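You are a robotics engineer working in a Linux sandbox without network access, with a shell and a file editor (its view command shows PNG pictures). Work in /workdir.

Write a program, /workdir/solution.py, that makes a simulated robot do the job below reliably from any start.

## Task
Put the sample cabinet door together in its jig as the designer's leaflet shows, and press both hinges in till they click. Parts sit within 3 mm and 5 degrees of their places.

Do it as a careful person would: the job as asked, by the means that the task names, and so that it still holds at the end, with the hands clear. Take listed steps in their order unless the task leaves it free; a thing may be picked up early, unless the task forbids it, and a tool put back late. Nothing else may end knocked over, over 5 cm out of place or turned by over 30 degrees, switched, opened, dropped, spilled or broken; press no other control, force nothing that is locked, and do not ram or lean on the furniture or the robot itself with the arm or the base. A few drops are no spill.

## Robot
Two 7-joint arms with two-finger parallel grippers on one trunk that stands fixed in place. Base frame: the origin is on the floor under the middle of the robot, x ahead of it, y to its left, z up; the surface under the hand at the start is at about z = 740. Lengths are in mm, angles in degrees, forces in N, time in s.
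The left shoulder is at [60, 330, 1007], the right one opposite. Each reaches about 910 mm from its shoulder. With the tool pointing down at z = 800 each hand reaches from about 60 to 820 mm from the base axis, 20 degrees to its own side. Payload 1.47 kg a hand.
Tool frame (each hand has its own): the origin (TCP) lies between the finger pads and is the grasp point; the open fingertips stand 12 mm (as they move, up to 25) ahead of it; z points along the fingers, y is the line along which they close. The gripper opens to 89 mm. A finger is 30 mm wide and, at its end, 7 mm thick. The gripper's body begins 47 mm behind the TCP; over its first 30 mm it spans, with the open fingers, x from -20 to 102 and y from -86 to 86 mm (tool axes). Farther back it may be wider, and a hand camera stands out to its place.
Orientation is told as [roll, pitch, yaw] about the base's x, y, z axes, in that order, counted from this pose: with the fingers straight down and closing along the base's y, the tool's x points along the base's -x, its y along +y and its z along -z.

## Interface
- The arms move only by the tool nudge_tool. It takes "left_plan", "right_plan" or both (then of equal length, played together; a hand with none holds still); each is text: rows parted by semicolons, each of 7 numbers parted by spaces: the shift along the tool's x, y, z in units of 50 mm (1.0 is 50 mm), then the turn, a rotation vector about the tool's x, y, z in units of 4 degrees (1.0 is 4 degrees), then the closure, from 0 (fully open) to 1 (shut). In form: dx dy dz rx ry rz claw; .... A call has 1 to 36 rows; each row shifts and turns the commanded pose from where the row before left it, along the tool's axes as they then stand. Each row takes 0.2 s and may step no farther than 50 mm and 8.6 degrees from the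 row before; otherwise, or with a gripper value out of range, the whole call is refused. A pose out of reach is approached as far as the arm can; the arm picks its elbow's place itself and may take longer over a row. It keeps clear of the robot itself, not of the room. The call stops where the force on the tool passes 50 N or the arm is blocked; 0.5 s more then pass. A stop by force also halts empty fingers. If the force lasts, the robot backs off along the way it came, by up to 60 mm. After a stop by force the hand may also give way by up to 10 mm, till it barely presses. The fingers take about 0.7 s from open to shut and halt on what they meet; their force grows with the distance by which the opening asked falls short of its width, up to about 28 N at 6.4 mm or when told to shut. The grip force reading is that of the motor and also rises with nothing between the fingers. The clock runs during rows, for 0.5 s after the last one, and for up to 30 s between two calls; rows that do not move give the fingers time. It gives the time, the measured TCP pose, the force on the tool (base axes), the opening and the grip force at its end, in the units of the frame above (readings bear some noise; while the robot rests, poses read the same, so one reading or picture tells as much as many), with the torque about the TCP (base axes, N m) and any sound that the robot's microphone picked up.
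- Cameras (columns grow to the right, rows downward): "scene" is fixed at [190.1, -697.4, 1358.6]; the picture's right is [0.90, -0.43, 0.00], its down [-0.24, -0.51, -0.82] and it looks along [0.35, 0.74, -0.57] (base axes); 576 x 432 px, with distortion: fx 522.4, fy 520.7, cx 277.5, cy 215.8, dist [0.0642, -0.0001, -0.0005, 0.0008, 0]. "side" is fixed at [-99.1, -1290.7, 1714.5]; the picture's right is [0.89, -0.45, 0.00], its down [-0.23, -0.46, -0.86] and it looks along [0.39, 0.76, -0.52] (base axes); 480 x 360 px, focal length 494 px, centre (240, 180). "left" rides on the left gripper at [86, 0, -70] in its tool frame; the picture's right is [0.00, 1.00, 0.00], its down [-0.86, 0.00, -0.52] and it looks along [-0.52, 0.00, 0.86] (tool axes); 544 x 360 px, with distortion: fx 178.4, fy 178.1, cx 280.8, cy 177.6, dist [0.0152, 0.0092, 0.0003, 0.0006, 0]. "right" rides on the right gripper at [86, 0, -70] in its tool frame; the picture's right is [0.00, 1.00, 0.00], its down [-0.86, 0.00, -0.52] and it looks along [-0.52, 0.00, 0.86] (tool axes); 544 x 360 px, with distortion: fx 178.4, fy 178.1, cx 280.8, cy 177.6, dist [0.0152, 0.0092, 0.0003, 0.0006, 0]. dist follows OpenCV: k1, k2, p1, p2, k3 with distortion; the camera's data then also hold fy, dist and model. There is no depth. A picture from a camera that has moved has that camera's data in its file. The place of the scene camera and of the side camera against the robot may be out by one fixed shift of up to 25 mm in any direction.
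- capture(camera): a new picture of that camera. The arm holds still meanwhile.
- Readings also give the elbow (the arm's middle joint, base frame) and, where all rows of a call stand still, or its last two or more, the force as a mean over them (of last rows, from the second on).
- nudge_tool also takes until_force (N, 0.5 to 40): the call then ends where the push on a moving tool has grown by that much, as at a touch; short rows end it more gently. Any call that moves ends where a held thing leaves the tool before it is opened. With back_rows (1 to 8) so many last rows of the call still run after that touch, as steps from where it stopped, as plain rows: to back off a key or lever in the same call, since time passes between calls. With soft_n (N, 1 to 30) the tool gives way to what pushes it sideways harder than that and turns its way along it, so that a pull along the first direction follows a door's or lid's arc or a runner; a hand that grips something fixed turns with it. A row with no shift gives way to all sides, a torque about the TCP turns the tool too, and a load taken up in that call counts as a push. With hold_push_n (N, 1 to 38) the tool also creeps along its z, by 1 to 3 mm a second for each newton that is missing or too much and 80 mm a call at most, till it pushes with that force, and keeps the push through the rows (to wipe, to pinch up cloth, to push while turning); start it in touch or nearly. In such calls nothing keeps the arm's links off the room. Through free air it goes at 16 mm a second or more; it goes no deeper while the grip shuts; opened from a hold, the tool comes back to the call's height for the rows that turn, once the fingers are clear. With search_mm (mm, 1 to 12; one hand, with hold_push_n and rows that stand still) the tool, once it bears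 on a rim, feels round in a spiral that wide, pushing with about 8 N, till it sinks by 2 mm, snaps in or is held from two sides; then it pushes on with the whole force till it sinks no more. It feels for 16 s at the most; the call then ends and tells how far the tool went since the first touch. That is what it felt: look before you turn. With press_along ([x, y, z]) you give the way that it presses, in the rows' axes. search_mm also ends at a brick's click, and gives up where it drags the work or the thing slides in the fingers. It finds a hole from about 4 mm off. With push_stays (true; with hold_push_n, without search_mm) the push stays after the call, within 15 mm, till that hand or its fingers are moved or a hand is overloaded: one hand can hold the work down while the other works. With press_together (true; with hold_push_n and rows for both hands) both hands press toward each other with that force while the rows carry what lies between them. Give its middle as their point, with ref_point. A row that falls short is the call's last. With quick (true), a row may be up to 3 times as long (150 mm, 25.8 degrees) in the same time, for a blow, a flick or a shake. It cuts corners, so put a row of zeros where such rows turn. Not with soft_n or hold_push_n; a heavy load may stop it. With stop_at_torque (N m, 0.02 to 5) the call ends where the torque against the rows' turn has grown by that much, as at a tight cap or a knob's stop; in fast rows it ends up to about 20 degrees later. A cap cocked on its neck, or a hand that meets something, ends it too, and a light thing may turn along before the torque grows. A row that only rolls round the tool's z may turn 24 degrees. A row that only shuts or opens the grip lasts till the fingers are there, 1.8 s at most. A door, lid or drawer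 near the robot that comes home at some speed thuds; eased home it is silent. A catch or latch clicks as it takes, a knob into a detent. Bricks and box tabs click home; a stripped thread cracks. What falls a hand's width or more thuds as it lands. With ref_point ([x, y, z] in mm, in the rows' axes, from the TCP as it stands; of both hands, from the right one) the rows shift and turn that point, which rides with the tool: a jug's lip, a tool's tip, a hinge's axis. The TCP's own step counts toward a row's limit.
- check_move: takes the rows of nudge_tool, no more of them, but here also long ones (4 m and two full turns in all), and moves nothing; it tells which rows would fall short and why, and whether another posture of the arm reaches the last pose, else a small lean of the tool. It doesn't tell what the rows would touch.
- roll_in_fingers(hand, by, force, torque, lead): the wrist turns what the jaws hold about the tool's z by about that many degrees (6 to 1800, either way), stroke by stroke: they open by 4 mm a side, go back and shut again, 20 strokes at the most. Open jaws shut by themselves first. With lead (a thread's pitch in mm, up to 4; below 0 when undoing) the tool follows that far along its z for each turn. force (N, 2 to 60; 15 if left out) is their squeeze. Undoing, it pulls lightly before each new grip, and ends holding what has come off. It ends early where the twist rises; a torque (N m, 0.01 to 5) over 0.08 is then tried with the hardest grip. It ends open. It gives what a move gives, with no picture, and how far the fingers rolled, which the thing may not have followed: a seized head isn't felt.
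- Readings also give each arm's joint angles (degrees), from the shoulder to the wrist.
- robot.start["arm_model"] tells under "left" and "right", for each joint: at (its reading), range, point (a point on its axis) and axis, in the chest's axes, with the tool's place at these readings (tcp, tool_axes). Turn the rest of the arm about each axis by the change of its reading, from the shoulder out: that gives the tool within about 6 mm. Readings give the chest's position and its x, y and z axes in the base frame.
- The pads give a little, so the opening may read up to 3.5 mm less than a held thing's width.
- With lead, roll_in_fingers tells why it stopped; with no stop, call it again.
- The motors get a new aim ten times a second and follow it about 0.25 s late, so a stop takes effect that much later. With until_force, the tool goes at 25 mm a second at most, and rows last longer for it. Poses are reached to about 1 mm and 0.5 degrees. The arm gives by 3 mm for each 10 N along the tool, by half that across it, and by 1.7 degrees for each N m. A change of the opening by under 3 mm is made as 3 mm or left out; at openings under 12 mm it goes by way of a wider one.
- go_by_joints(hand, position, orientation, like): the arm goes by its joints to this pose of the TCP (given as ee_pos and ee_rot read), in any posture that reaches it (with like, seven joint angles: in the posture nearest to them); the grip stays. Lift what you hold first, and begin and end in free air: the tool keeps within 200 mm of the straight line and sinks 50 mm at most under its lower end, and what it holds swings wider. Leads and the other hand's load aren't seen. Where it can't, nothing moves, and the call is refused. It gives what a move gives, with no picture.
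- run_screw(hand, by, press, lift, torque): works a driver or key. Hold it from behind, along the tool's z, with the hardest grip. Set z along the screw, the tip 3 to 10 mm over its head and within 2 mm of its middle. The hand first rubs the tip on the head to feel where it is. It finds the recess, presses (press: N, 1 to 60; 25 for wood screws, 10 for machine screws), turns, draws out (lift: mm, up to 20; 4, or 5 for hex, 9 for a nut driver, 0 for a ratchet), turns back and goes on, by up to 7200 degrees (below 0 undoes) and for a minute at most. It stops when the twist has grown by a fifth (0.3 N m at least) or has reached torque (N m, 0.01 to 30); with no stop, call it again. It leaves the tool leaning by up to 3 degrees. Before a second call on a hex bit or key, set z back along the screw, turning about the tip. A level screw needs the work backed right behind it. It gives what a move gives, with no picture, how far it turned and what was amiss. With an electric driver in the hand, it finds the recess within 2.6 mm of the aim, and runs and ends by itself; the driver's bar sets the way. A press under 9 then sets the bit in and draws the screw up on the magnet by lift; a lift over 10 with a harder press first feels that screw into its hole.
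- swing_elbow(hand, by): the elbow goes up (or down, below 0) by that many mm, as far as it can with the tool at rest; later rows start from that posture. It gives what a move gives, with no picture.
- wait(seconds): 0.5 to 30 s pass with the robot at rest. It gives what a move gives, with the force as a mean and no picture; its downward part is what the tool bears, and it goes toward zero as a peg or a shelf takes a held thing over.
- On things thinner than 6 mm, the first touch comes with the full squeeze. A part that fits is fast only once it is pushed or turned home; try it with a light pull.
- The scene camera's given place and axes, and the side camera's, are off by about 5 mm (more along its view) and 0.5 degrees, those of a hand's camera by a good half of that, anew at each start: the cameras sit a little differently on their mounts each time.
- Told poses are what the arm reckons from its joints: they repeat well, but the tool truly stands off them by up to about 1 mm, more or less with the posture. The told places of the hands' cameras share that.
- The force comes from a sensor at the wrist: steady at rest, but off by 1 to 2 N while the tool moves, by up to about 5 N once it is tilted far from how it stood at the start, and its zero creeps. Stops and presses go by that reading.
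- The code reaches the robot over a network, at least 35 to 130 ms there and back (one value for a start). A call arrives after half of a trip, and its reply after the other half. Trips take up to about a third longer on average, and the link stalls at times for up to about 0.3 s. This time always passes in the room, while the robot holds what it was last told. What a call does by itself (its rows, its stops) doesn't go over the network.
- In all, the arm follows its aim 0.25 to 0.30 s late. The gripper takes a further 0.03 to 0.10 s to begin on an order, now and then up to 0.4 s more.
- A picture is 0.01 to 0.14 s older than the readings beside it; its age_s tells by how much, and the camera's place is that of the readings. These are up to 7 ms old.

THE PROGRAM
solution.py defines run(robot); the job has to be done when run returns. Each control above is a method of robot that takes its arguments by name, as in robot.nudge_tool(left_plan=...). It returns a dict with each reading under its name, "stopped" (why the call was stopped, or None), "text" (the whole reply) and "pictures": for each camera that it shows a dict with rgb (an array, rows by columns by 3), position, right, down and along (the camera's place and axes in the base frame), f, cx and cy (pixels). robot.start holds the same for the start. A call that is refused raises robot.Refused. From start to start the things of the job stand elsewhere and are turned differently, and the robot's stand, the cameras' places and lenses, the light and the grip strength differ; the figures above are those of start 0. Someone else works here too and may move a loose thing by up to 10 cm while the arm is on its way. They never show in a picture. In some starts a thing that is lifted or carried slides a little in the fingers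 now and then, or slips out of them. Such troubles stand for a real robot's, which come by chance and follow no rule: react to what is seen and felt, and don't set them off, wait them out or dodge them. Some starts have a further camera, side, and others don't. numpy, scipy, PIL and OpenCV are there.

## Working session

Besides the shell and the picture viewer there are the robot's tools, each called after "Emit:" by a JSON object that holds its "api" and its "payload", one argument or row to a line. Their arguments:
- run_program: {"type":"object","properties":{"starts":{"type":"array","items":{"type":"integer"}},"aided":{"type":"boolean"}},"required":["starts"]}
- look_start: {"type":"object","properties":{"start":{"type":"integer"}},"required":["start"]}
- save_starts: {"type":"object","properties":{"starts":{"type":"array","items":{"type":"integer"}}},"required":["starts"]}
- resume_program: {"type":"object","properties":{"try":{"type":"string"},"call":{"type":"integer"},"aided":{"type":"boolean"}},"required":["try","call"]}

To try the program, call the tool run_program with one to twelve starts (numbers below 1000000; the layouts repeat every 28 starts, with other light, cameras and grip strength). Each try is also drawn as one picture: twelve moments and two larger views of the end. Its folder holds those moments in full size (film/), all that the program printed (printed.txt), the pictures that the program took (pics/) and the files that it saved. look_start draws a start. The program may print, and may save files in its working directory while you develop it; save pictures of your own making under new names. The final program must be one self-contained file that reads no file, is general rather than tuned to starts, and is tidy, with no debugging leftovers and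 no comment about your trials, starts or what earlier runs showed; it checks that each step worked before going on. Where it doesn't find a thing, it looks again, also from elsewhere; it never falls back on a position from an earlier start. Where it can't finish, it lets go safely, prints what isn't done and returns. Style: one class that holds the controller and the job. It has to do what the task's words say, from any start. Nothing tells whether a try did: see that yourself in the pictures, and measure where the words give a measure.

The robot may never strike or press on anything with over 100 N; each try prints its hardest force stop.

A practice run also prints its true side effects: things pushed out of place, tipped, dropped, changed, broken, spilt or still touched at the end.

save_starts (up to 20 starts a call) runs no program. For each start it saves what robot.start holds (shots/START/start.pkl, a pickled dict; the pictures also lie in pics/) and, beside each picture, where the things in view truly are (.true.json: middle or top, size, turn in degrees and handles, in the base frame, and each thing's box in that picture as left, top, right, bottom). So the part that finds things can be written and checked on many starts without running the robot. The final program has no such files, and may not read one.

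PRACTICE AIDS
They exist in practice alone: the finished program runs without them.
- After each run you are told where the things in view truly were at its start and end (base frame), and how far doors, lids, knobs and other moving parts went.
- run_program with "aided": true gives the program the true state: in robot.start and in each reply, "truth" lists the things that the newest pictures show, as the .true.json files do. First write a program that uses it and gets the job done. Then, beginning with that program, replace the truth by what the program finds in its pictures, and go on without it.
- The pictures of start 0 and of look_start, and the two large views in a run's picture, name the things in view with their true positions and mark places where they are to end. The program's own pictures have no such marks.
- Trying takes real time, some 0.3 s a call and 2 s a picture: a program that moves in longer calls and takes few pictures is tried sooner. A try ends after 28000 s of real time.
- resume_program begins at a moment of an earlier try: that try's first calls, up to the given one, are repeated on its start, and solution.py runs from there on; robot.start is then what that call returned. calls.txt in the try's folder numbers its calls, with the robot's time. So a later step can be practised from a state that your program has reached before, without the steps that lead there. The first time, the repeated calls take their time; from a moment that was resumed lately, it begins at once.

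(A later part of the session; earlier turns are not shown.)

```bash
cd /workdir && cat src/f_find.py
```

```text
# ------------------------------------------------------------------------------- finding things

JIG_SHOWN, LIKELY, SURE = 0.45, 0.52, 0.68
CERTAIN = 1.0
WOOD = 1.5
# Each material's brightness, its warmth beyond that of white in the same shade and its hue, and
# how far these spread.
MATERIALS = {"board": ((4.35, -0.21, 0.002), (0.45, 0.08, 0.014)),
             "glare": ((4.95, -0.08, 0.003), (0.13, 0.05, 0.012)),
             "table": ((5.0, 0.13, 0.007), (0.2, 0.045, 0.009)),
             "white": ((4.95, -0.015, -0.005), (0.35, 0.045, 0.009)),
             "cream": ((4.8, 0.2, 0.02), (0.38, 0.075, 0.015)),
             "wood": ((4.5, 0.43, 0.01), (0.5, 0.12, 0.022)),
             "teal": ((3.9, -1.15, 0.5), (0.5, 0.25, 0.1)),
             "glaring teal": ((5.0, -0.42, 0.18), (0.25, 0.15, 0.045))}
PAINTS = {"slat": ("teal", "cream"), "rail": ("white",), "hinge stile": ("white",)}


def plan_matches(views, height, measure, solid, border, yaws, step):
    """Poses, best first, at which a plan of the views measures high on the box and low round it."""
    x_range, y_range = (0, 1200), (-800, 800)
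    total = count = 0
    for view in views:
        image, seen = plan_view(view, shift(z=height), x_range, y_range, step)
        total, count = total + seen * measure(image.clip(0)), count + seen
    plan = (total / np.maximum(count, 1)).astype(np.float32)
    plan[count == 0] = np.median(plan[count > 0])
    middle, _, half = box_parts(solid)
    size = int((np.hypot(*half[:2]) + border) / step)
    grid = step * np.stack(np.meshgrid(*[np.arange(-size, size + 1)] * 2, 0, indexing="ij"), -1)
    matches = []
    for yaw in yaws:
        beyond = (np.abs(apply(turn(Z, -yaw), grid[:, :, 0]))[..., :2] - half[:2]).max(-1)
        band = np.abs(beyond) < border
        pattern = band * (np.sign(beyond[band]).mean() - np.sign(beyond)) / band.sum()
        scores = cv2.matchTemplate(plan, pattern.astype(np.float32), cv2.TM_CCORR)
        for _ in range(3):
            _, score, _, (column, row) = cv2.minMaxLoc(scores)
            cv2.circle(scores, (column, row), int(50 / step), float(scores.min()), -1)
            matches.append((score, shift(x_range[0] + (row + size) * step,
                                         y_range[0] + (column + size) * step, height)
                            @ turn(Z, yaw) @ pose(-middle - half * Z)))
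    return [frame for _, frame in sorted(matches, key=lambda match: -match[0])]


def find_board(views):
    """The jig's rough pose, from the dark board on the light table."""
    rough = plan_matches(views, TABLE_HEIGHT + BOARD_THICKNESS,
                         lambda image: -image[..., 0] / 200 - 0.6 * warmth(image).clip(-0.5, 1.5),
                         BOARD, 30, range(-20, 21, 2), 4.0)[0]
    fits = [fit_pose(views, JIG, rough @ shift(y=aside), NO_BOXES, ((20, 20, 5), (0.2, 0.2, 3)),
                     (4, 3, 2)) for aside in (0, -40, -20, 20, 40)]
    return max(fits, key=lambda fit: support(views, JIG, fit, NO_BOXES)[0])


def find_leaflet(views, jig):
    """The leaflet's pose, from its cool paper against the warm table beyond the jig."""
    sheet = [(-1, y, z) for y in np.linspace(-0.95, 0.95, 12) for z in (-0.93,)] + [
        (-1, y, z) for y in (-0.95, 0.95) for z in np.linspace(-0.9, -0.4, 5)]
    sheet = apply(LEAFLET_SHEET, sheet)
    beside = np.r_[sheet[:12] * (0, 1, 0) - 10 * X, sheet[12:] * (1, 1.11, 1)]
    frames = np.array([jig @ shift(x, y, -BOARD_THICKNESS) @ turn(Z, yaw) for x in range(224, 360, 8)
                       for y in range(-200, 201, 10) for yaw in range(-12, 13, 3)])
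    total = np.zeros(len(frames))
    for view in nearest_views(views, apply(jig, (250, 0, 0)), 6):
        points = apply(frames, np.r_[sheet, beside])
        pixels = project(view, points).round().astype(int).clip(0, np.array(view.image.shape[1::-1]) - 1)
        white = (cv2.medianBlur(whiteness(view.image), 5) / 200).clip(0.45, 0.8)
        seen = visible(view, points.reshape(-1, 3), NO_BOXES).reshape(len(frames), 2, -1).all(1)
        values = white[pixels[..., 1], pixels[..., 0]].reshape(len(frames), 2, -1)
        total += (seen * (values[:, 0] - values[:, 1])).sum(1)
    fits = []
    for _ in range(4):
        guess = frames[total.argmax()]
        total[np.linalg.norm((frames - guess)[:, :2, 3] / (12, 35), axis=1) < 1] = -np.inf
        fits.append(fit_pose(views, LEAFLET, guess, NO_BOXES, ((8, 8, 0.1), (0.1, 0.1, 2)), (5, 3, 2)))
    return max(fits, key=lambda fit: support(views, LEAFLET, fit, NO_BOXES)[0])


def nearest_views(views, point, count):
    seeing = [view for view in views if visible(view, point[None], NO_BOXES)[0]] or views[:1]
    return sorted(seeing, key=lambda view: np.linalg.norm(view.camera[:3, 3] - point))[:count]


def on_table(jig, points):
    x, y, z = np.moveaxis(apply(inverse(jig), points), -1, 0)
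    return (-270 < x) & (x < 400) & (np.abs(y) < 520) & (-25 < z) & (z < 270)


def over_board(jig, points):
    return (np.abs(apply(inverse(jig @ BOARD), points)[..., :2]) < 1).all(-1)


def could_rest(jig, shape, frames):
    """Whether a part could rest at such a pose: low over the table, or else on the door."""
    solids = inverse(jig) @ frames @ shape.solids[0]
    middle, extent = solids[..., :3, 3], np.abs(solids[..., :3, :3]).sum(-1)
    on_door = (np.abs(middle[..., :2]) - extent[..., :2] < (20, 210)).all(-1)
    return on_table(jig, frames[..., :3, 3]) & (on_door | (middle[..., 2] - extent[..., 2] < 50))


def colour_samples(views, points, solids):
    """The colours of these points in all the views that show them."""
    return np.concatenate([np.zeros((0, 3))] + [
        colours(view, project(view, points[seen])) for view in views
        for seen in [visible(view, points, solids)] if seen.any()])


def usual(values):
    return np.median(values, 0) if len(values) else np.zeros(values.shape[1:])


def warmth(colour):
    """Zero for white and grey, one for wood, far more for brass, below zero for teal."""
    colour = colour.clip(0) + 8
    return 2.5 * np.log(colour[..., 0] / colour[..., 2])


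def whiteness(colour):
    return colour[..., 2] - 1.5 * (colour[..., 0] - colour[..., 2]).clip(0)


def brassiness(colour):
    """Between zero and one; brass is yellower than wood, even where that lies in shade."""
    red, green, blue = np.moveaxis(colour.clip(0), -1, 0)
    return ((green - blue - 0.3 * (red - green)) / (green + 25) * 5 - 0.9).clip(0, 1)


def cross_2d(first, second):
    return first[..., 0] * second[..., 1] - first[..., 1] * second[..., 0]


def enclosing_quad(hull):
    """Drops the sides of a convex polygon that matter least until four are left."""
    points = cv2.approxPolyDP(hull, 0.8, True)[:, 0].astype(float)
    while len(points) > 4:
        sides = np.roll(points, -1, 0) - points
        before, after = np.roll(sides, 1, 0), np.roll(sides, -1, 0)
        bend = cross_2d(before, after)
        stretch = cross_2d(sides, after) / np.where(bend > 1e-6, bend, np.nan)
        drop = np.argmin(np.nan_to_num(stretch * cross_2d(before, sides), nan=np.inf))
        points[drop] += np.nan_to_num(stretch[drop]) * before[drop]
        points = np.delete(points, (drop + 1) % len(points), 0)
    return points.astype(np.float32) if len(points) == 4 else None


def white_quads(view):
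    """The corners, undistorted, of the four-sided white patches."""
    white = whiteness(cv2.GaussianBlur(view.image, (0, 0), 0.6))
    layers = white, cv2.morphologyEx(white, cv2.MORPH_CLOSE, np.ones((9, 9)))
    for layer, level in itertools.product(layers, range(90, 215, 10)):
        mask = cv2.morphologyEx((layer > level).astype(np.uint8), cv2.MORPH_OPEN, np.ones((3, 3)))
        for contour in cv2.findContours(mask, cv2.RETR_LIST, cv2.CHAIN_APPROX_NONE)[0]:
            if 200 < cv2.contourArea(contour) < 30000:
                outline = (undistort(view, contour) * view.focal[0]).astype(np.float32)
                corners = enclosing_quad(cv2.convexHull(outline)[:, 0])
                if corners is not None and cv2.contourArea(outline) > 0.85 * cv2.contourArea(corners):
                    yield corners / view.focal[0]


def face_guesses(view, shape):
    """Poses of the shape that would show one of its long faces as a white patch."""
    half = box_parts(shape.solids[0])[2]
    thin, wide, long = np.argsort(half)
    for corners, (across, deep), start in itertools.product(
            white_quads(view), ((wide, thin), (thin, wide)), (0, 1)):
        face = np.array([(-1, -1, 0), (1, -1, 0), (1, 1, 0), (-1, 1, 0)]) * half[[across, long, deep]]
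        axes = np.eye(3)[[across, long]]
        _, turns, shifts, errors = cv2.solvePnPGeneric(
            face, np.roll(corners, start, 0), np.eye(3), None, flags=cv2.SOLVEPNP_IPPE)
        for rotation, position, error in zip(turns, shifts, errors):
            if error[0] * view.focal[0] < 1.5:
                found = pose(position[:, 0], cv2.Rodrigues(rotation)[0])
                behind = np.sign(found[:3, 2] @ found[:3, 3]) * half[deep]
                found = (view.camera @ found @ shift(z=behind)
                         @ pose(rotation=np.r_[axes, [np.cross(*axes)]]))
                yield found
                yield levelled(found, long)


def levelled(frame, axis):
    """The pose rolled about one of its axes until the next one lies level or upright."""
    first, second = frame[2, (axis + 1) % 3], frame[2, (axis + 2) % 3]
    return frame @ turn(np.eye(3)[axis], (np.degrees(np.arctan2(second, first)) + 45) % 90 - 45)


def likeness(colour, material):
    """Between zero and one: how well the material suits the colours, against the best suited."""
    red, green, blue = np.moveaxis(np.log(colour.clip(0) + 8), -1, 0)
    features = np.stack([green, red - blue - 0.27 * (5.35 - green), green - 0.65 * red - 0.35 * blue], -1)
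    misfits = {name: (((features - mean) / spread) ** 2).sum(-1)
               for name, (mean, spread) in MATERIALS.items()}
    misfits["teal"] = np.minimum(misfits["teal"], misfits["glaring teal"])
    best = np.min(list(misfits.values()), 0).clip(max=16)
    return (1.5 * np.exp(0.3 * (best - misfits[material]))).clip(0, 1)


def silhouettes(views, material, solids):
    """What the views, at half size, say of a thing of that material in front of the solids.

    A pixel votes for it where it shows the material on a solid of another colour, and against
    it where it does not show the material. The solids begin with the board, the table and the
    two boxes of the leaflet, whose drawings have no vote.
    """
    results, shares = [], np.zeros((2, len(solids) + 1))
    for view in views:
        image = cv2.GaussianBlur(view.image, (0, 0), 1)[::2, ::2]
        pixels = 2 * np.stack(np.meshgrid(*map(np.arange, image.shape[1::-1])), -1)
        depths, hits = first_hits(view.camera[:3, 3], rays(view, pixels),
                                  np.concatenate([solids, shrunk(view.gripper, -1.5)]))
        own, hits = likeness(image, material), np.minimum(hits, len(solids))
        shares += [np.bincount(hits, values.ravel(), len(solids) + 1) for values in (own, own >= 0)]
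        results.append(SimpleNamespace(view=view, own=own, hits=hits.reshape(own.shape),
                                       depths=depths.reshape(own.shape),
                                       blue=np.log(image[..., 2].clip(0) + 8)))
    foreign = (1.3 - 3 * shares[0] / (shares[1] + 1)).clip(0, 1)
    foreign[[0, 2, 3, -1]] = 1, 0, 0, 0
    for seen in results:
        news, table = foreign[seen.hits], seen.hits == 1
        if table.any():
            paler = seen.blue[table] - np.percentile(seen.blue[table], 65)
            news[table] = np.maximum(news[table] * (material == "teal"), (paler / 0.08 - 1.2).clip(0, 1))
        seen.votes = seen.own * cv2.erode(news, np.ones((3, 3))) - 0.8 * (1 - seen.own)
    return results


def votes_at(seen, points):
    """The silhouette's votes on the points, and which of them it shows."""
    size = np.array(seen.votes.shape[::-1])
    pixels = (project(seen.view, points) / 2 + 0.5).astype(int)
    column, row = np.moveaxis(pixels.clip(0, size - 1), -1, 0)
    distances = np.linalg.norm(points - seen.view.camera[:3, 3], axis=-1)
    shown = ((pixels > 0) & (pixels < size)).all(-1) & (distances < seen.depths[row, column] + 1)
    return shown * seen.votes[row, column], shown


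def face_samples(solid):
    """Points on the faces of a box, and the outward area that each stands for."""
    half, points, areas = box_parts(solid)[2], [], []
    for normal in np.r_[np.eye(3), -np.eye(3)]:
        counts = np.where(normal, 1, np.ceil(half / 6.5).clip(2, 12).astype(int))
        ticks = [(2 * np.arange(count) + 1) / count - 1 for count in counts]
        grid = np.array(list(itertools.product(*ticks)))
        points.append(apply(solid, grid + normal))
        areas.append(np.tile(4 * half.prod() * normal / half / len(grid), (len(grid), 1)))
    return np.concatenate(points), np.concatenate(areas)


def apparent_sizes(view, frames, samples, areas):
    """How many pixels each face sample of a part at these poses covers."""
    sights = apply(inverse(frames), view.camera[:3, 3])[..., None, :] - samples
    return (sights * areas).sum(-1).clip(0) / (sights ** 2).sum(-1) ** 1.5 * view.focal[0] ** 2


def poses_through(near, far, half, random, count=1200):
    """Random poses of a box whose length runs from one of the near points to one of the far."""
    first, second = (points[random.integers(len(points), size=count)] for points in (near, far))
    along = unit(second - first + random.normal(0, 2, first.shape))
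    level = random.random((count, 1)) < 0.4
    across = unit(np.cross(along, np.where(level, Z, random.normal(size=along.shape))))
    across = np.where(random.random((count, 1)) < 0.5, across, np.cross(along, across))
    frames = np.tile(np.eye(4), (count, 1, 1))
    frames[:, :3, :3] = np.roll(np.stack([along, across, np.cross(along, across)], -1), half.argmax(), -1)
    frames[:, :3, 3] = (first + second) / 2 + along * half.max() * random.uniform(-0.4, 0.4, (count, 1))
    return frames


def best_cover(outlines, shape, frames, solids, random, count=300):
    """Breeds from these poses the one that covers most votes without sinking into the solids."""
    half, (samples, areas) = box_parts(shape.solids[0])[2], face_samples(shape.solids[0])
    long, skin = half == half.max(), box_skin(shrunk(shape.solids[:1], 1), 25)
    scale = np.r_[0.6 + long, 0.8 / half.max() + 0.8 * long / np.median(half)]
    for spread in (8, 6, 4.5, 3.5, 2.5, 2, 1.5, 1, 0):
        points = apply(frames, samples)
        shaded = -0.3 - 0.5 * (frames[:, 2, :3] @ unit(areas).T).clip(0)
        votes = sum((apparent_sizes(seen.view, frames, samples, areas)
                     * votes_at(seen, points)[0].clip(shaded)).sum(1) for seen in outlines)
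        sunk = -box_distance(apply(frames, skin), solids, 1.0).min(1).clip(max=0)
        frames = frames[np.argsort(0.03 * sunk * abs(votes.max()) - votes)[:int(3 + 3 * spread)]]
< truncated 89 characters > * scale
        steps = np.tile(np.eye(4), (count, 1, 1))
        steps[:, :3, 3], steps[:, :3, :3] = noise[:, :3], Rotation.from_rotvec(noise[:, 3:]).as_matrix()
        frames = np.concatenate([frames, frames[random.integers(len(frames), size=count)] @ steps])
    return frames[0]


def silhouette_guesses(views, shape, material, jig, solids):
    """Poses of the part in the spaces that all the views show in its material's colour."""
    random, half = np.random.default_rng(len(solids)), box_parts(shape.solids[0])[2]
    outlines = silhouettes(views, material, solids)
    cloud = apply(jig, np.r_[random.uniform((-250, -500, -9), (300, 500, 70), (90000, 3)),
                             random.uniform((-250, -500, 70), (300, 500, 140), (30000, 3)),
                             random.uniform((-50, -230, 140), (50, 230, 240), (6000, 3))])
    votes, shown = np.sum([votes_at(seen, cloud) for seen in outlines], 0)
    merit = votes / (shown + 2)
    for _ in range(7):
        cloud, merit = cloud[merit > 0.25], merit[merit > 0.25]
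        if len(cloud) < 8:
            return
        gaps = np.linalg.norm(cloud[::1 + len(cloud) // 400, None] - cloud, axis=-1)
        gaps = gaps[((gaps < 25) @ merit ** 2).argmax()]
        near, far = cloud[gaps < 25], cloud[gaps < 1.6 * half.max()]
        outlines.sort(key=lambda seen: -votes_at(seen, near)[0].clip(0).sum()
                      / np.linalg.norm(seen.view.camera[:3, 3] - near.mean(0)))
        frame = best_cover(outlines[:8], shape, poses_through(near, far, half, random), solids, random)
        yield frame
        for roll in (0, 90, 30, 60, 120, 150):
            yield levelled(frame, half.argmax()) @ turn(half == half.max(), roll)
        merit = merit * (gaps > 15) * (box_distance(cloud, frame @ shape.solids[:1], 20) > 12)


def views_for(shape, views):
    """Brass glints too much for its edges to tell, so hinges are fitted to their silhouettes."""
    if shape is not HINGE:
        return views
    masks = [cv2.morphologyEx(cv2.GaussianBlur(brassiness(view.image), (0, 0), 0.7), cv2.MORPH_CLOSE,
                              cv2.getStructuringElement(cv2.MORPH_ELLIPSE, (7, 7))) for view in views]
    return [SimpleNamespace(**{**vars(view), "image": np.dstack([100 * mask] * 3)})
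            for view, mask in zip(views, masks)]


def patch_spots(view, mask, heights):
    """The points that each small patch of the mask would cover at each of the heights."""
    count, labels, stats, _ = cv2.connectedComponentsWithStats(mask.astype(np.uint8))
    for label in range(1, count):
        if 25 < stats[label, cv2.CC_STAT_AREA] < 6000:
            sights, eye = rays(view, np.argwhere(labels == label)[:, ::-1]), view.camera[:3, 3]
            for height in heights:
                spots = eye + sights * ((height - eye[2]) / sights[:, 2:].clip(max=-0.05))
                if np.ptp(spots, axis=0).max() < 70:
                    yield spots


def hinge_guesses(view, jig):
    """Poses of a hinge, lying or standing at likely heights, behind each brass patch."""
    for spots in patch_spots(view, view.image[..., 0] > 50, jig[2, 3] + np.array([-2, 7, 16, 27, 52])):
        x, y = np.linalg.eigh(np.cov(spots[:, :2].T))[1][:, 1]
        for yaw in np.degrees(np.arctan2(y, x)) + np.array([0, -35, 35]):
            yield pose(spots.mean(0)) @ turn(Z, yaw) @ turn(Y, 90)
        yield pose(spots.mean(0))


def patch_guesses(views, shape, jig, solids):
    """Poses of such parts behind patches of their colour, those guessed most often first."""
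    guesses, votes = [], []
    for view in views:
        for guess in hinge_guesses(view, jig) if shape is HINGE else face_guesses(view, shape):
            if could_rest(jig, shape, guess):
                alike = np.flatnonzero(same_place(shape, np.reshape(guesses, (-1, 4, 4)), guess, 6, 10))
                if len(alike):
                    votes[alike[0]] += 1
                else:
                    guesses.append(guess)
                    votes.append(1)
    if shape is HINGE:
        votes = [colour_match(views, shape, guess, solids) for guess in guesses]
    order = np.argsort(np.negative(votes), kind="stable")
    return [guesses[index] for index in order[:150 if shape is HINGE else 40]]


def upright_guesses(views, shape, jig, solids):
    """Poses of a slat in a rack, of a stile on its edge, or of a rail that stands on a tenon."""
    if shape is SLAT:
        near = nearest_views(views, apply(jig, RACK_PLACES[3, :3, 3]), 6)
        return [max((rack @ shift(y=along) for along in range(-100, 101, 3)),
                    key=lambda frame: support(near, SLAT, frame, solids, 1.5)[0])
                for rack in jig @ RACK_PLACES if box_distance(rack[:3, 3], solids, 5) > 0]
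    if shape is STILE:
        return plan_matches(views, jig[2, 3] + STILE_HEIGHT, lambda image: whiteness(image).clip(60, 180),
                            STILE_BODY, 12, range(-90, 90, 3), 3.0)[:12]
    tenons = [spots.mean(0) for view in views
              for spots in patch_spots(view, warmth(view.image) > WOOD, jig[2, 3] + np.array([125, 135]))
              if on_table(jig, spots.mean(0))]
    woods = [warmth(colour_samples(views, tenon[None], NO_BOXES)) > WOOD for tenon in tenons]
    order = np.argsort([-wood.sum() / (len(wood) + 2) for wood in woods])
    return [pose(tenons[index] - 62.5 * Z) @ turn(Z, yaw) for index in order[:6] for yaw in range(0, 180, 30)]


def holes_up(views, frame, solids):
    """The stile's pose slid and turned over till its two holes lie on those in the pictures."""
    frames = [frame @ turn(Y, over) @ shift(y=along) for over in (0, 180) for along in range(-60, 61, 3)]
    scores = [support(views, HOLES, guess, solids, 1.5)[0] for guess in frames]
    if max(scores) < 0.45:
        return min(frame, frame @ turn(Y, 180), key=lambda guess: guess[2, 2])
    return frames[np.argmax(scores)]


def same_place(shape, first, second, distance, angle):
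    """Whether two poses of a part agree, half turns about its axes aside."""
    likeness = np.abs((first * second)[..., :3, 2 if shape is HINGE else 0:3].sum(-2)).min(-1)
    return ((np.linalg.norm((first - second)[..., :3, 3], axis=-1) < distance)
            & (likeness > np.cos(np.radians(angle))))


def top_colour(view, shape, frame):
    """The colour of the part's uppermost face."""
    up = np.abs(frame[2, :3]).argmax()
    grid = np.array(list(itertools.product((-0.8, -0.4, 0.4, 0.8), repeat=2)))
    points = apply(frame @ shape.solids[0], np.insert(grid, up, np.sign(frame[2, up]), axis=1))
    return usual(colour_samples([view], points, frame @ shape.screens))


def paint_shares(views, shape, frame, solids):
    """For each paint that the part may have, the share of its faces in the views that shows it."""
    (samples, areas), seen, sizes = face_samples(shape.solids[0]), [], []
    points = apply(frame, samples)
    for view in views:
        seen.append(colours(view, project(view, points)))
        sizes.append(apparent_sizes(view, frame, samples, areas) * visible(view, points, solids))
    seen, sizes = np.concatenate(seen), np.sqrt(np.concatenate(sizes))
    return [likeness(seen, paint) @ sizes / (sizes.sum() + 10) for paint in PAINTS[shape.name]]


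def colour_match(views, shape, frame, solids):
    """Between zero and one: how well the colours at this pose suit the part."""
    if shape is HINGE:
        core = apply(frame, [(x, y, z) for x, y in ((4, 0), (-4, 0), (0, 4), (0, -4))
                             for z in (-11, -5, 5, 11)])
        brass = colour_samples(views, core, solids)[:, 0] / 100
        return min(1, 1.3 * brass.sum() / max(len(brass), 8))
    share = max(paint_shares(views, shape, frame, solids))
    if shape is RAIL:
        tenons = colour_samples(views, apply(frame, list(itertools.product((-4, 4), (-7, 7), (-64, 64)))),
                                np.concatenate([solids, frame @ shape.screens]))
        share = min(share, 0.2 + 1.3 * likeness(tenons, "wood").sum() / (len(tenons) + 1))
    return np.clip((share - 0.22) / 0.33, 0, 1)


def likelihood(views, shape, frame, solids):
    """How well edges and colours bear out a part at this pose; about 0.8 for a true one."""
    edges = support(views, shape, frame, solids, 1.5 if shape is HINGE else 1.0)[0]
    if shape is SLAT:
        ends, count = support(views, SLAT_ENDS, frame, solids, 1.5)
        edges = min(edges, 0.25 + ends + 10 / (count + 10))
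    return edges * colour_match(views, shape, frame, solids)


def polished(views, shape, frame, solids):
    """The likeliest of the fits near this one, which may have caught on a groove or a shadow."""
    half = box_parts(shape.solids[0])[2]
    long, near = half == half.max(), nearest_views(views, frame[:3, 3], 6)
    steps = [turn(long, roll) for roll in (-28, -14, 14, 28)] + [
        pose(aside * axis) for axis in np.eye(3)[~long] for aside in (-5, 5)] + [
        pose(along * long) for along in (-36, -24, -12, 12, 24, 36)]
    score = likelihood(views, shape, frame, solids)
    while shape.name in (RAIL.name, SLAT.name) and LIKELY - 0.05 < score < 0.8:
        fits = [fit_pose(near, shape, frame @ step, solids, (6, 8), (4, 3, 2, 2)) for step in steps]
        scores = [likelihood(views, shape, fit, solids) for fit in fits]
        if max(scores) < score + 0.03:
            break
        frame, score = fits[np.argmax(scores)], max(scores)
    return frame, score


def settled(views, shape, frame, jig, solids):
    """The pose of a hinge or a slat laid exactly flat, if it is low enough to lie on the ground."""
    floor = 0 if over_board(jig, frame[:3, 3]) else -BOARD_THICKNESS
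    height = apply(inverse(jig), frame[:3, 3])[2] - box_parts(shape.solids[0])[2][0]
    middle, along = frame[:3, 3] + (floor - height) * Z, unit(frame[:3, 2] * (1, 1, 0))
    if shape is HINGE and height < 2.5 and abs(frame[2, 2]) < 0.4:
        across = unit(np.cross(frame[:3, 1], along))
        return pose(middle, np.c_[across, np.cross(along, across), along])
    if shape is SLAT and height < floor + 1.5 and abs(frame[2, 0]) > 0.995:
        up = np.sign(frame[2, 0]) * Z
        return fit_pose(views, shape, pose(middle, np.c_[up, np.cross(along, up), along]), solids,
                        ((0.01, 4, 4), (3, 0.01, 0.01)), (3, 2, 2))
    return frame


def find_parts(views, shape, count, jig, solids, expected=()):
    """Up to so many poses at which the views show such parts, clear of the solids."""
    core = box_skin(shape.solids[:1] @ box(0.5, 0.6, 0.6), 10)
    views, found, doubtful = views_for(shape, views), [], []

    def others():
        return np.concatenate([solids] + [other @ shape.solids for other in found])

    def free(frame, sunk=0):
        return (len(found) < count and could_rest(jig, shape, frame)
                and box_distance(apply(frame, core), others(), 5).min() > -sunk)

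    def weigh(guess, slack, reaches, enough=SURE):
        if not free(guess, 8):
            return False
        near = nearest_views(views, guess[:3, 3], 6)
        frame = fit_pose(near, shape, guess, others(), slack, reaches)
        if shape is STILE and free(frame):
            frame = holes_up(near, frame, others())
        frame = fit_pose(near, shape, frame, others(), np.divide(slack, 2), (2, 2))
        frame, score = polished(views, shape, frame, others()) if free(frame, 3) else (frame, 0)
        frame = settled(near, shape, frame, jig, others())
        if not free(frame):
            return False
        if score > enough:
            found.append(frame)
        elif score > LIKELY:
            doubtful.append((score, frame))
        return score > enough

    for guess in expected:
        weigh(guess, (1, 0.5), (2,), (LIKELY + SURE) / 2)
    sources = {"hinge": [patch_guesses], "slat": [upright_guesses], "rail": [patch_guesses, upright_guesses],
               "hinge stile": [upright_guesses, patch_guesses]}
    for source in sources[shape.name]:
        for guess in source(views, shape, jig, others()) if len(found) < count else ():
            weigh(guess, (12, 12), (4, 3) if shape is SLAT or shape is HINGE else (7, 4, 3))
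    for paint in PAINTS.get(shape.name, ()):
        while len(found) < count and any(weigh(guess, (8, 10), (4, 3) if shape is SLAT else (7, 4, 3))
                                         for guess in silhouette_guesses(views, shape, paint, jig, others())):
            pass
    for _, frame in sorted(doubtful, key=lambda fit: -fit[0]):
        if free(frame):
            found.append(frame)
    return found


def groove_signs(view, frame, solids):
    """For the rail's sides at -y and +y: above zero if the view shows a groove, below if none.

    A groove shows as a dark band on the side and as a dark notch in the shoulders.
    """
    across, signs = np.linspace(-9, 9, 19), np.zeros(2)
    end = np.sign(apply(inverse(frame), view.camera[:3, 3])[2])
    strips = ([(22.5, z) for z in range(-40, 41, 10)], [(y, end * 53.5) for y in (17, 18, 19, 20)])
    for (index, side), strip in itertools.product(enumerate((-1, 1)), strips):
        points = apply(frame, [(x, side * y, z) for y, z in strip for x in across])
        seen = visible(view, points, np.concatenate([solids, frame @ RAIL.solids]))
        pixels = project(view, points).reshape(len(strip), -1, 2)
        along = np.gradient(pixels[:, 9], axis=0)
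        span = np.abs(cross_2d(pixels[:, -1] - pixels[:, 0], unit(along)))
        rows = seen.reshape(len(strip), -1).all(1) & (span > 8) & (np.linalg.norm(along, axis=1) > 0.6)
        if rows.sum() >= 3:
            profile = np.log(np.median(colours(view, pixels[rows]).mean(2), 0).clip(0) + 15)
            rim = np.minimum(np.maximum.accumulate(profile), np.maximum.accumulate(profile[::-1])[::-1])
            signs[index] += (np.clip((rim - profile).max() / 0.1 - 1.2, -1, 1)
                             * min(2, (np.median(span[rows]) - 7) / 5))
    return signs


def screw_signs(view, frame, solids):
    """For the hinge's ends at -z and +z: above zero if the view shows a screw, below if none.

    The steel screw is bluer than the brass round it, in light as in shade.
    """
    rim, signs = ring(5.3)[:, 0], np.zeros(2)
    spots = np.array([(x, y, 0) for x, y in itertools.product(range(-3, 4), repeat=2) if x * x + y * y < 11])
    for index, end in enumerate((-1, 1)):
        points = apply(frame, np.r_[rim, spots] + end * HINGE_LENGTH / 2 * Z)
        sight = view.camera[:3, 3] - points.mean(0)
        size = 2 * HINGE_RADIUS * view.focal[0] * end * (frame[:3, 2] @ sight) / (sight @ sight)
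        if size > 7 and visible(view, points[len(rim):], solids).all():
            red, _, blue = colours(view, project(view, points)).clip(0).T
            steel = blue / (red + 12)
            contrast = np.percentile(steel[len(rim):], 90) - np.percentile(steel[:len(rim)], 65)
            signs[index] = np.clip(contrast / 0.08 - 1.5, -1, 1) * min(1, (size - 6) / 4)
    return signs
```

```bash
cd /workdir && cat dv.py && diff v/src_044/f_find.py src/f_find.py
```

```text
# dev helpers: exec'd after src
import glob,pickle,json,time
_src=''.join(open(f).read() for f in sorted(glob.glob('/workdir/src/*.py'))); _src+=open('/workdir/dev/log.py').read(); open('/workdir/v/all.py','w').write(_src); exec(compile(_src,'/workdir/v/all.py','exec'))
from truth import things
from mont import mont
np.set_printoptions(suppress=True,precision=2,linewidth=170,legacy='1.25')
def loadviews(p):
    V=[]
    for d in pickle.load(open(p,'rb')):
        v=SimpleNamespace(**{'paint':None,**d}); v.image=v.image.astype(np.float32); V.append(v)
    return V
def canvas(v,s=2):
    im=cv2.resize(np.clip(v.image[...,::-1]*1.15,0,255).astype(np.uint8),None,fx=s,fy=s,interpolation=cv2.INTER_CUBIC)
    return im
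def dots(im,v,pts,s=2,col=(0,0,255),r=0):
    for p in project(v,pts):
        q=(p+.5)*s-.5
        if 0<=q[0]<im.shape[1]-1 and 0<=q[1]<im.shape[0]-1:
            if r: cv2.circle(im,(int(round(q[0])),int(round(q[1]))),r,col,-1)
            else: im[int(round(q[1])),int(round(q[0]))]=col
def drawshape(im,v,shape,T,s=2,col=(0,0,255),solids=NO_BOXES,r=1):
    p,_=shape.outline(apply(inverse(T),v.camera[:3,3])); p=apply(T,p)
    dots(im,v,p[visible(v,p,np.concatenate([solids,T@shape.screens]))],s,col,r)
def drawboxes(im,v,boxes,s=2,col=(0,0,255),sp=1.5):
    p,_=edge_samples(np.concatenate([box_edges(b) for b in boxes]),sp)
    dots(im,v,p[visible(v,p,np.array(boxes))],s,col)
def crop(im,v,pt,half,s):
    c=((project(v,np.array([pt],float))[0]+.5)*s).astype(int)
    pad=cv2.copyMakeBorder(im,2000,2000,2000,2000,0)
    c=np.clip(c,-1500,3000)
    return pad[c[1]+2000-half:c[1]+2000+half,c[0]+2000-half:c[0]+2000+half]
def tile(ims,out='/workdir/v/a.png',cols=3): mont(ims,out,cols,1,1)
def fitbox(V,J,b,solids=NO_BOXES,reaches=(6,4,3,2,2),top=True,free=(0,1,2,3,5)):
    b=np.array(b,float)
    def samp(b):
        B=box(b[0:2],b[2:4],b[4:6]); E=box_edges(B,top)
        return B,E
    for reach in reaches:
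        B,E=samp(b); cnt=[max(1,round(np.linalg.norm(e[1]-e[0])/2.5)) for e in E]
        def pts(b):
            E=samp(b)[1]
            return apply(J,np.concatenate([e[0]+((np.arange(c)+1.5)/(c+2))[:,None]*(e[1]-e[0]) for e,c in zip(E,cnt)]))
        T=np.concatenate([np.tile(unit(e[1]-e[0]),(c,1)) for e,c in zip(E,cnt)])@J[:3,:3].T
        P=pts(b); D=np.stack([(pts(b+0.01*np.eye(6)[k])-P)/0.01 for k in free],-1)
        rows=[]
        for v in V:
            m=visible(v,P,np.concatenate([solids,[J@B]]))
            if m.sum()<3: continue
            sl,o,w=edge_matches(v,P[m],T[m],reach)
            rows.append((np.einsum('ni,nik->nk',sl,D[m]),o,w))
        A,o,w=map(np.concatenate,zip(*rows))
        b[list(free)]+=robust_step(A,o,w,reach/2,np.zeros(len(free)),np.full(len(free),10.))
    return b
class Fake:
    class Refused(Exception): pass
    def __init__(s,n): s.start=pickle.load(open(f'/workdir/shots/{n}/start.pkl','rb'))
def truejig(s):
    K=[t for t in things(s%28) if t['name']=='knob stile'][0]['centre']; return shift(K[0]+15,K[1],749)
import os
def dataset(s):
    c=f'/workdir/v/cache{s}.pkl'
    V=loadviews(sorted(glob.glob(f'/workdir/runs/0[01][089]_start{s}/views.pkl'))[-1])
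    if not os.path.exists(c):
        for v in V: v.camera=v.tool@CAMERA_MOUNT
        pickle.dump(calibrate(V,JIG,truejig(s),NO_BOXES),open(c,'wb'))
    J,C=pickle.load(open(c,'rb'))
    for v in V: v.camera=v.tool@C[v.hand]
    return V,J,C
def truepose(t):
    return pose(t['centre'])@turn(Z,t['yaw'])
def zoomview(v,pt,half,s):
    """a view cropped round a point and enlarged; draw on it with s=1"""
    c=project(v,np.array([pt],float))[0]
    M=np.array([[s,0,half-s*c[0]],[0,s,half-s*c[1]]])
    w=SimpleNamespace(**vars(v)); w.image=cv2.warpAffine(v.image,M,(2*half,2*half),flags=cv2.INTER_CUBIC)
    w.focal=v.focal*s; w.centre=(v.centre-c)*s+half
    return w,canvas(w,1)
def balanced(s):
    R=sorted(glob.glob(f'/workdir/runs/0[01][09]_start{s}/cal.pkl'))
    if R:
        J,C,_,_=pickle.load(open(R[-1],'rb')); return loadviews(R[-1].replace('cal.pkl','views.pkl')),J,C
    V,J,C=dataset(s)
    for h in HANDS:
        W=[v for v in V if v.hand==h]
        white=usual(colour_samples(W,apply(J,[(x,y,45) for x in (-8,8) for y in range(-190,191,10)]),J@JIG.solids))
        for v in W: v.image=v.image*(200/white).astype(np.float32)
    return V,J,C
def loadnote(p):
    d,pf,scr=pickle.load(open(p,'rb')); v=SimpleNamespace(**{'paint':None,**d}); v.image=v.image.astype(np.float32)
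    return v,pf and _SH[pf[0]],pf and pf[1],scr
16c16,17
<              "teal": ((3.9, -1.15, 0.5), (0.5, 0.25, 0.1))}
---
>              "teal": ((3.9, -1.15, 0.5), (0.5, 0.25, 0.1)),
>              "glaring teal": ((5.0, -0.42, 0.18), (0.25, 0.15, 0.045))}
193a195
>     misfits["teal"] = np.minimum(misfits["teal"], misfits["glaring teal"])
454a457,471
> def settled(views, shape, frame, jig, solids):
>     """The pose of a hinge or a slat laid exactly flat, if it is low enough to lie on the ground."""
>     floor = 0 if over_board(jig, frame[:3, 3]) else -BOARD_THICKNESS
>     height = apply(inverse(jig), frame[:3, 3])[2] - box_parts(shape.solids[0])[2][0]
>     middle, along = frame[:3, 3] + (floor - height) * Z, unit(frame[:3, 2] * (1, 1, 0))
>     if shape is HINGE and height < 2.5 and abs(frame[2, 2]) < 0.4:
>         across = unit(np.cross(frame[:3, 1], along))
>         return pose(middle, np.c_[across, np.cross(along, across), along])
>     if shape is SLAT and height < floor + 1.5 and abs(frame[2, 0]) > 0.995:
>         up = np.sign(frame[2, 0]) * Z
>         return fit_pose(views, shape, pose(middle, np.c_[up, np.cross(along, up), along]), solids,
>                         ((0.01, 4, 4), (3, 0.01, 0.01)), (3, 2, 2))
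>     return frame
> 
> 
475c492,493
<         frame, score = polished(views, shape, frame, others()) if free(frame) else (frame, 0)
---
>         frame, score = polished(views, shape, frame, others()) if free(frame, 3) else (frame, 0)
>         frame = settled(near, shape, frame, jig, others())
541,551d558
< 
< 
< def lying_flat(frame, jig):
<     """A hinge's pose, laid exactly flat if it is low enough to lie on the board or the table."""
<     height = apply(inverse(jig), frame[:3, 3])[2] - HINGE_RADIUS
<     floor = 0 if over_board(jig, frame[:3, 3]) else -BOARD_THICKNESS
<     if height > 2.5 or abs(frame[2, 2]) > 0.4:
<         return frame
<     axis = unit(frame[:3, 2] * (1, 1, 0))
<     across = unit(np.cross(frame[:3, 1], axis))
<     return pose(frame[:3, 3] + (floor - height) * Z, np.c_[across, np.cross(axis, across), axis])
```

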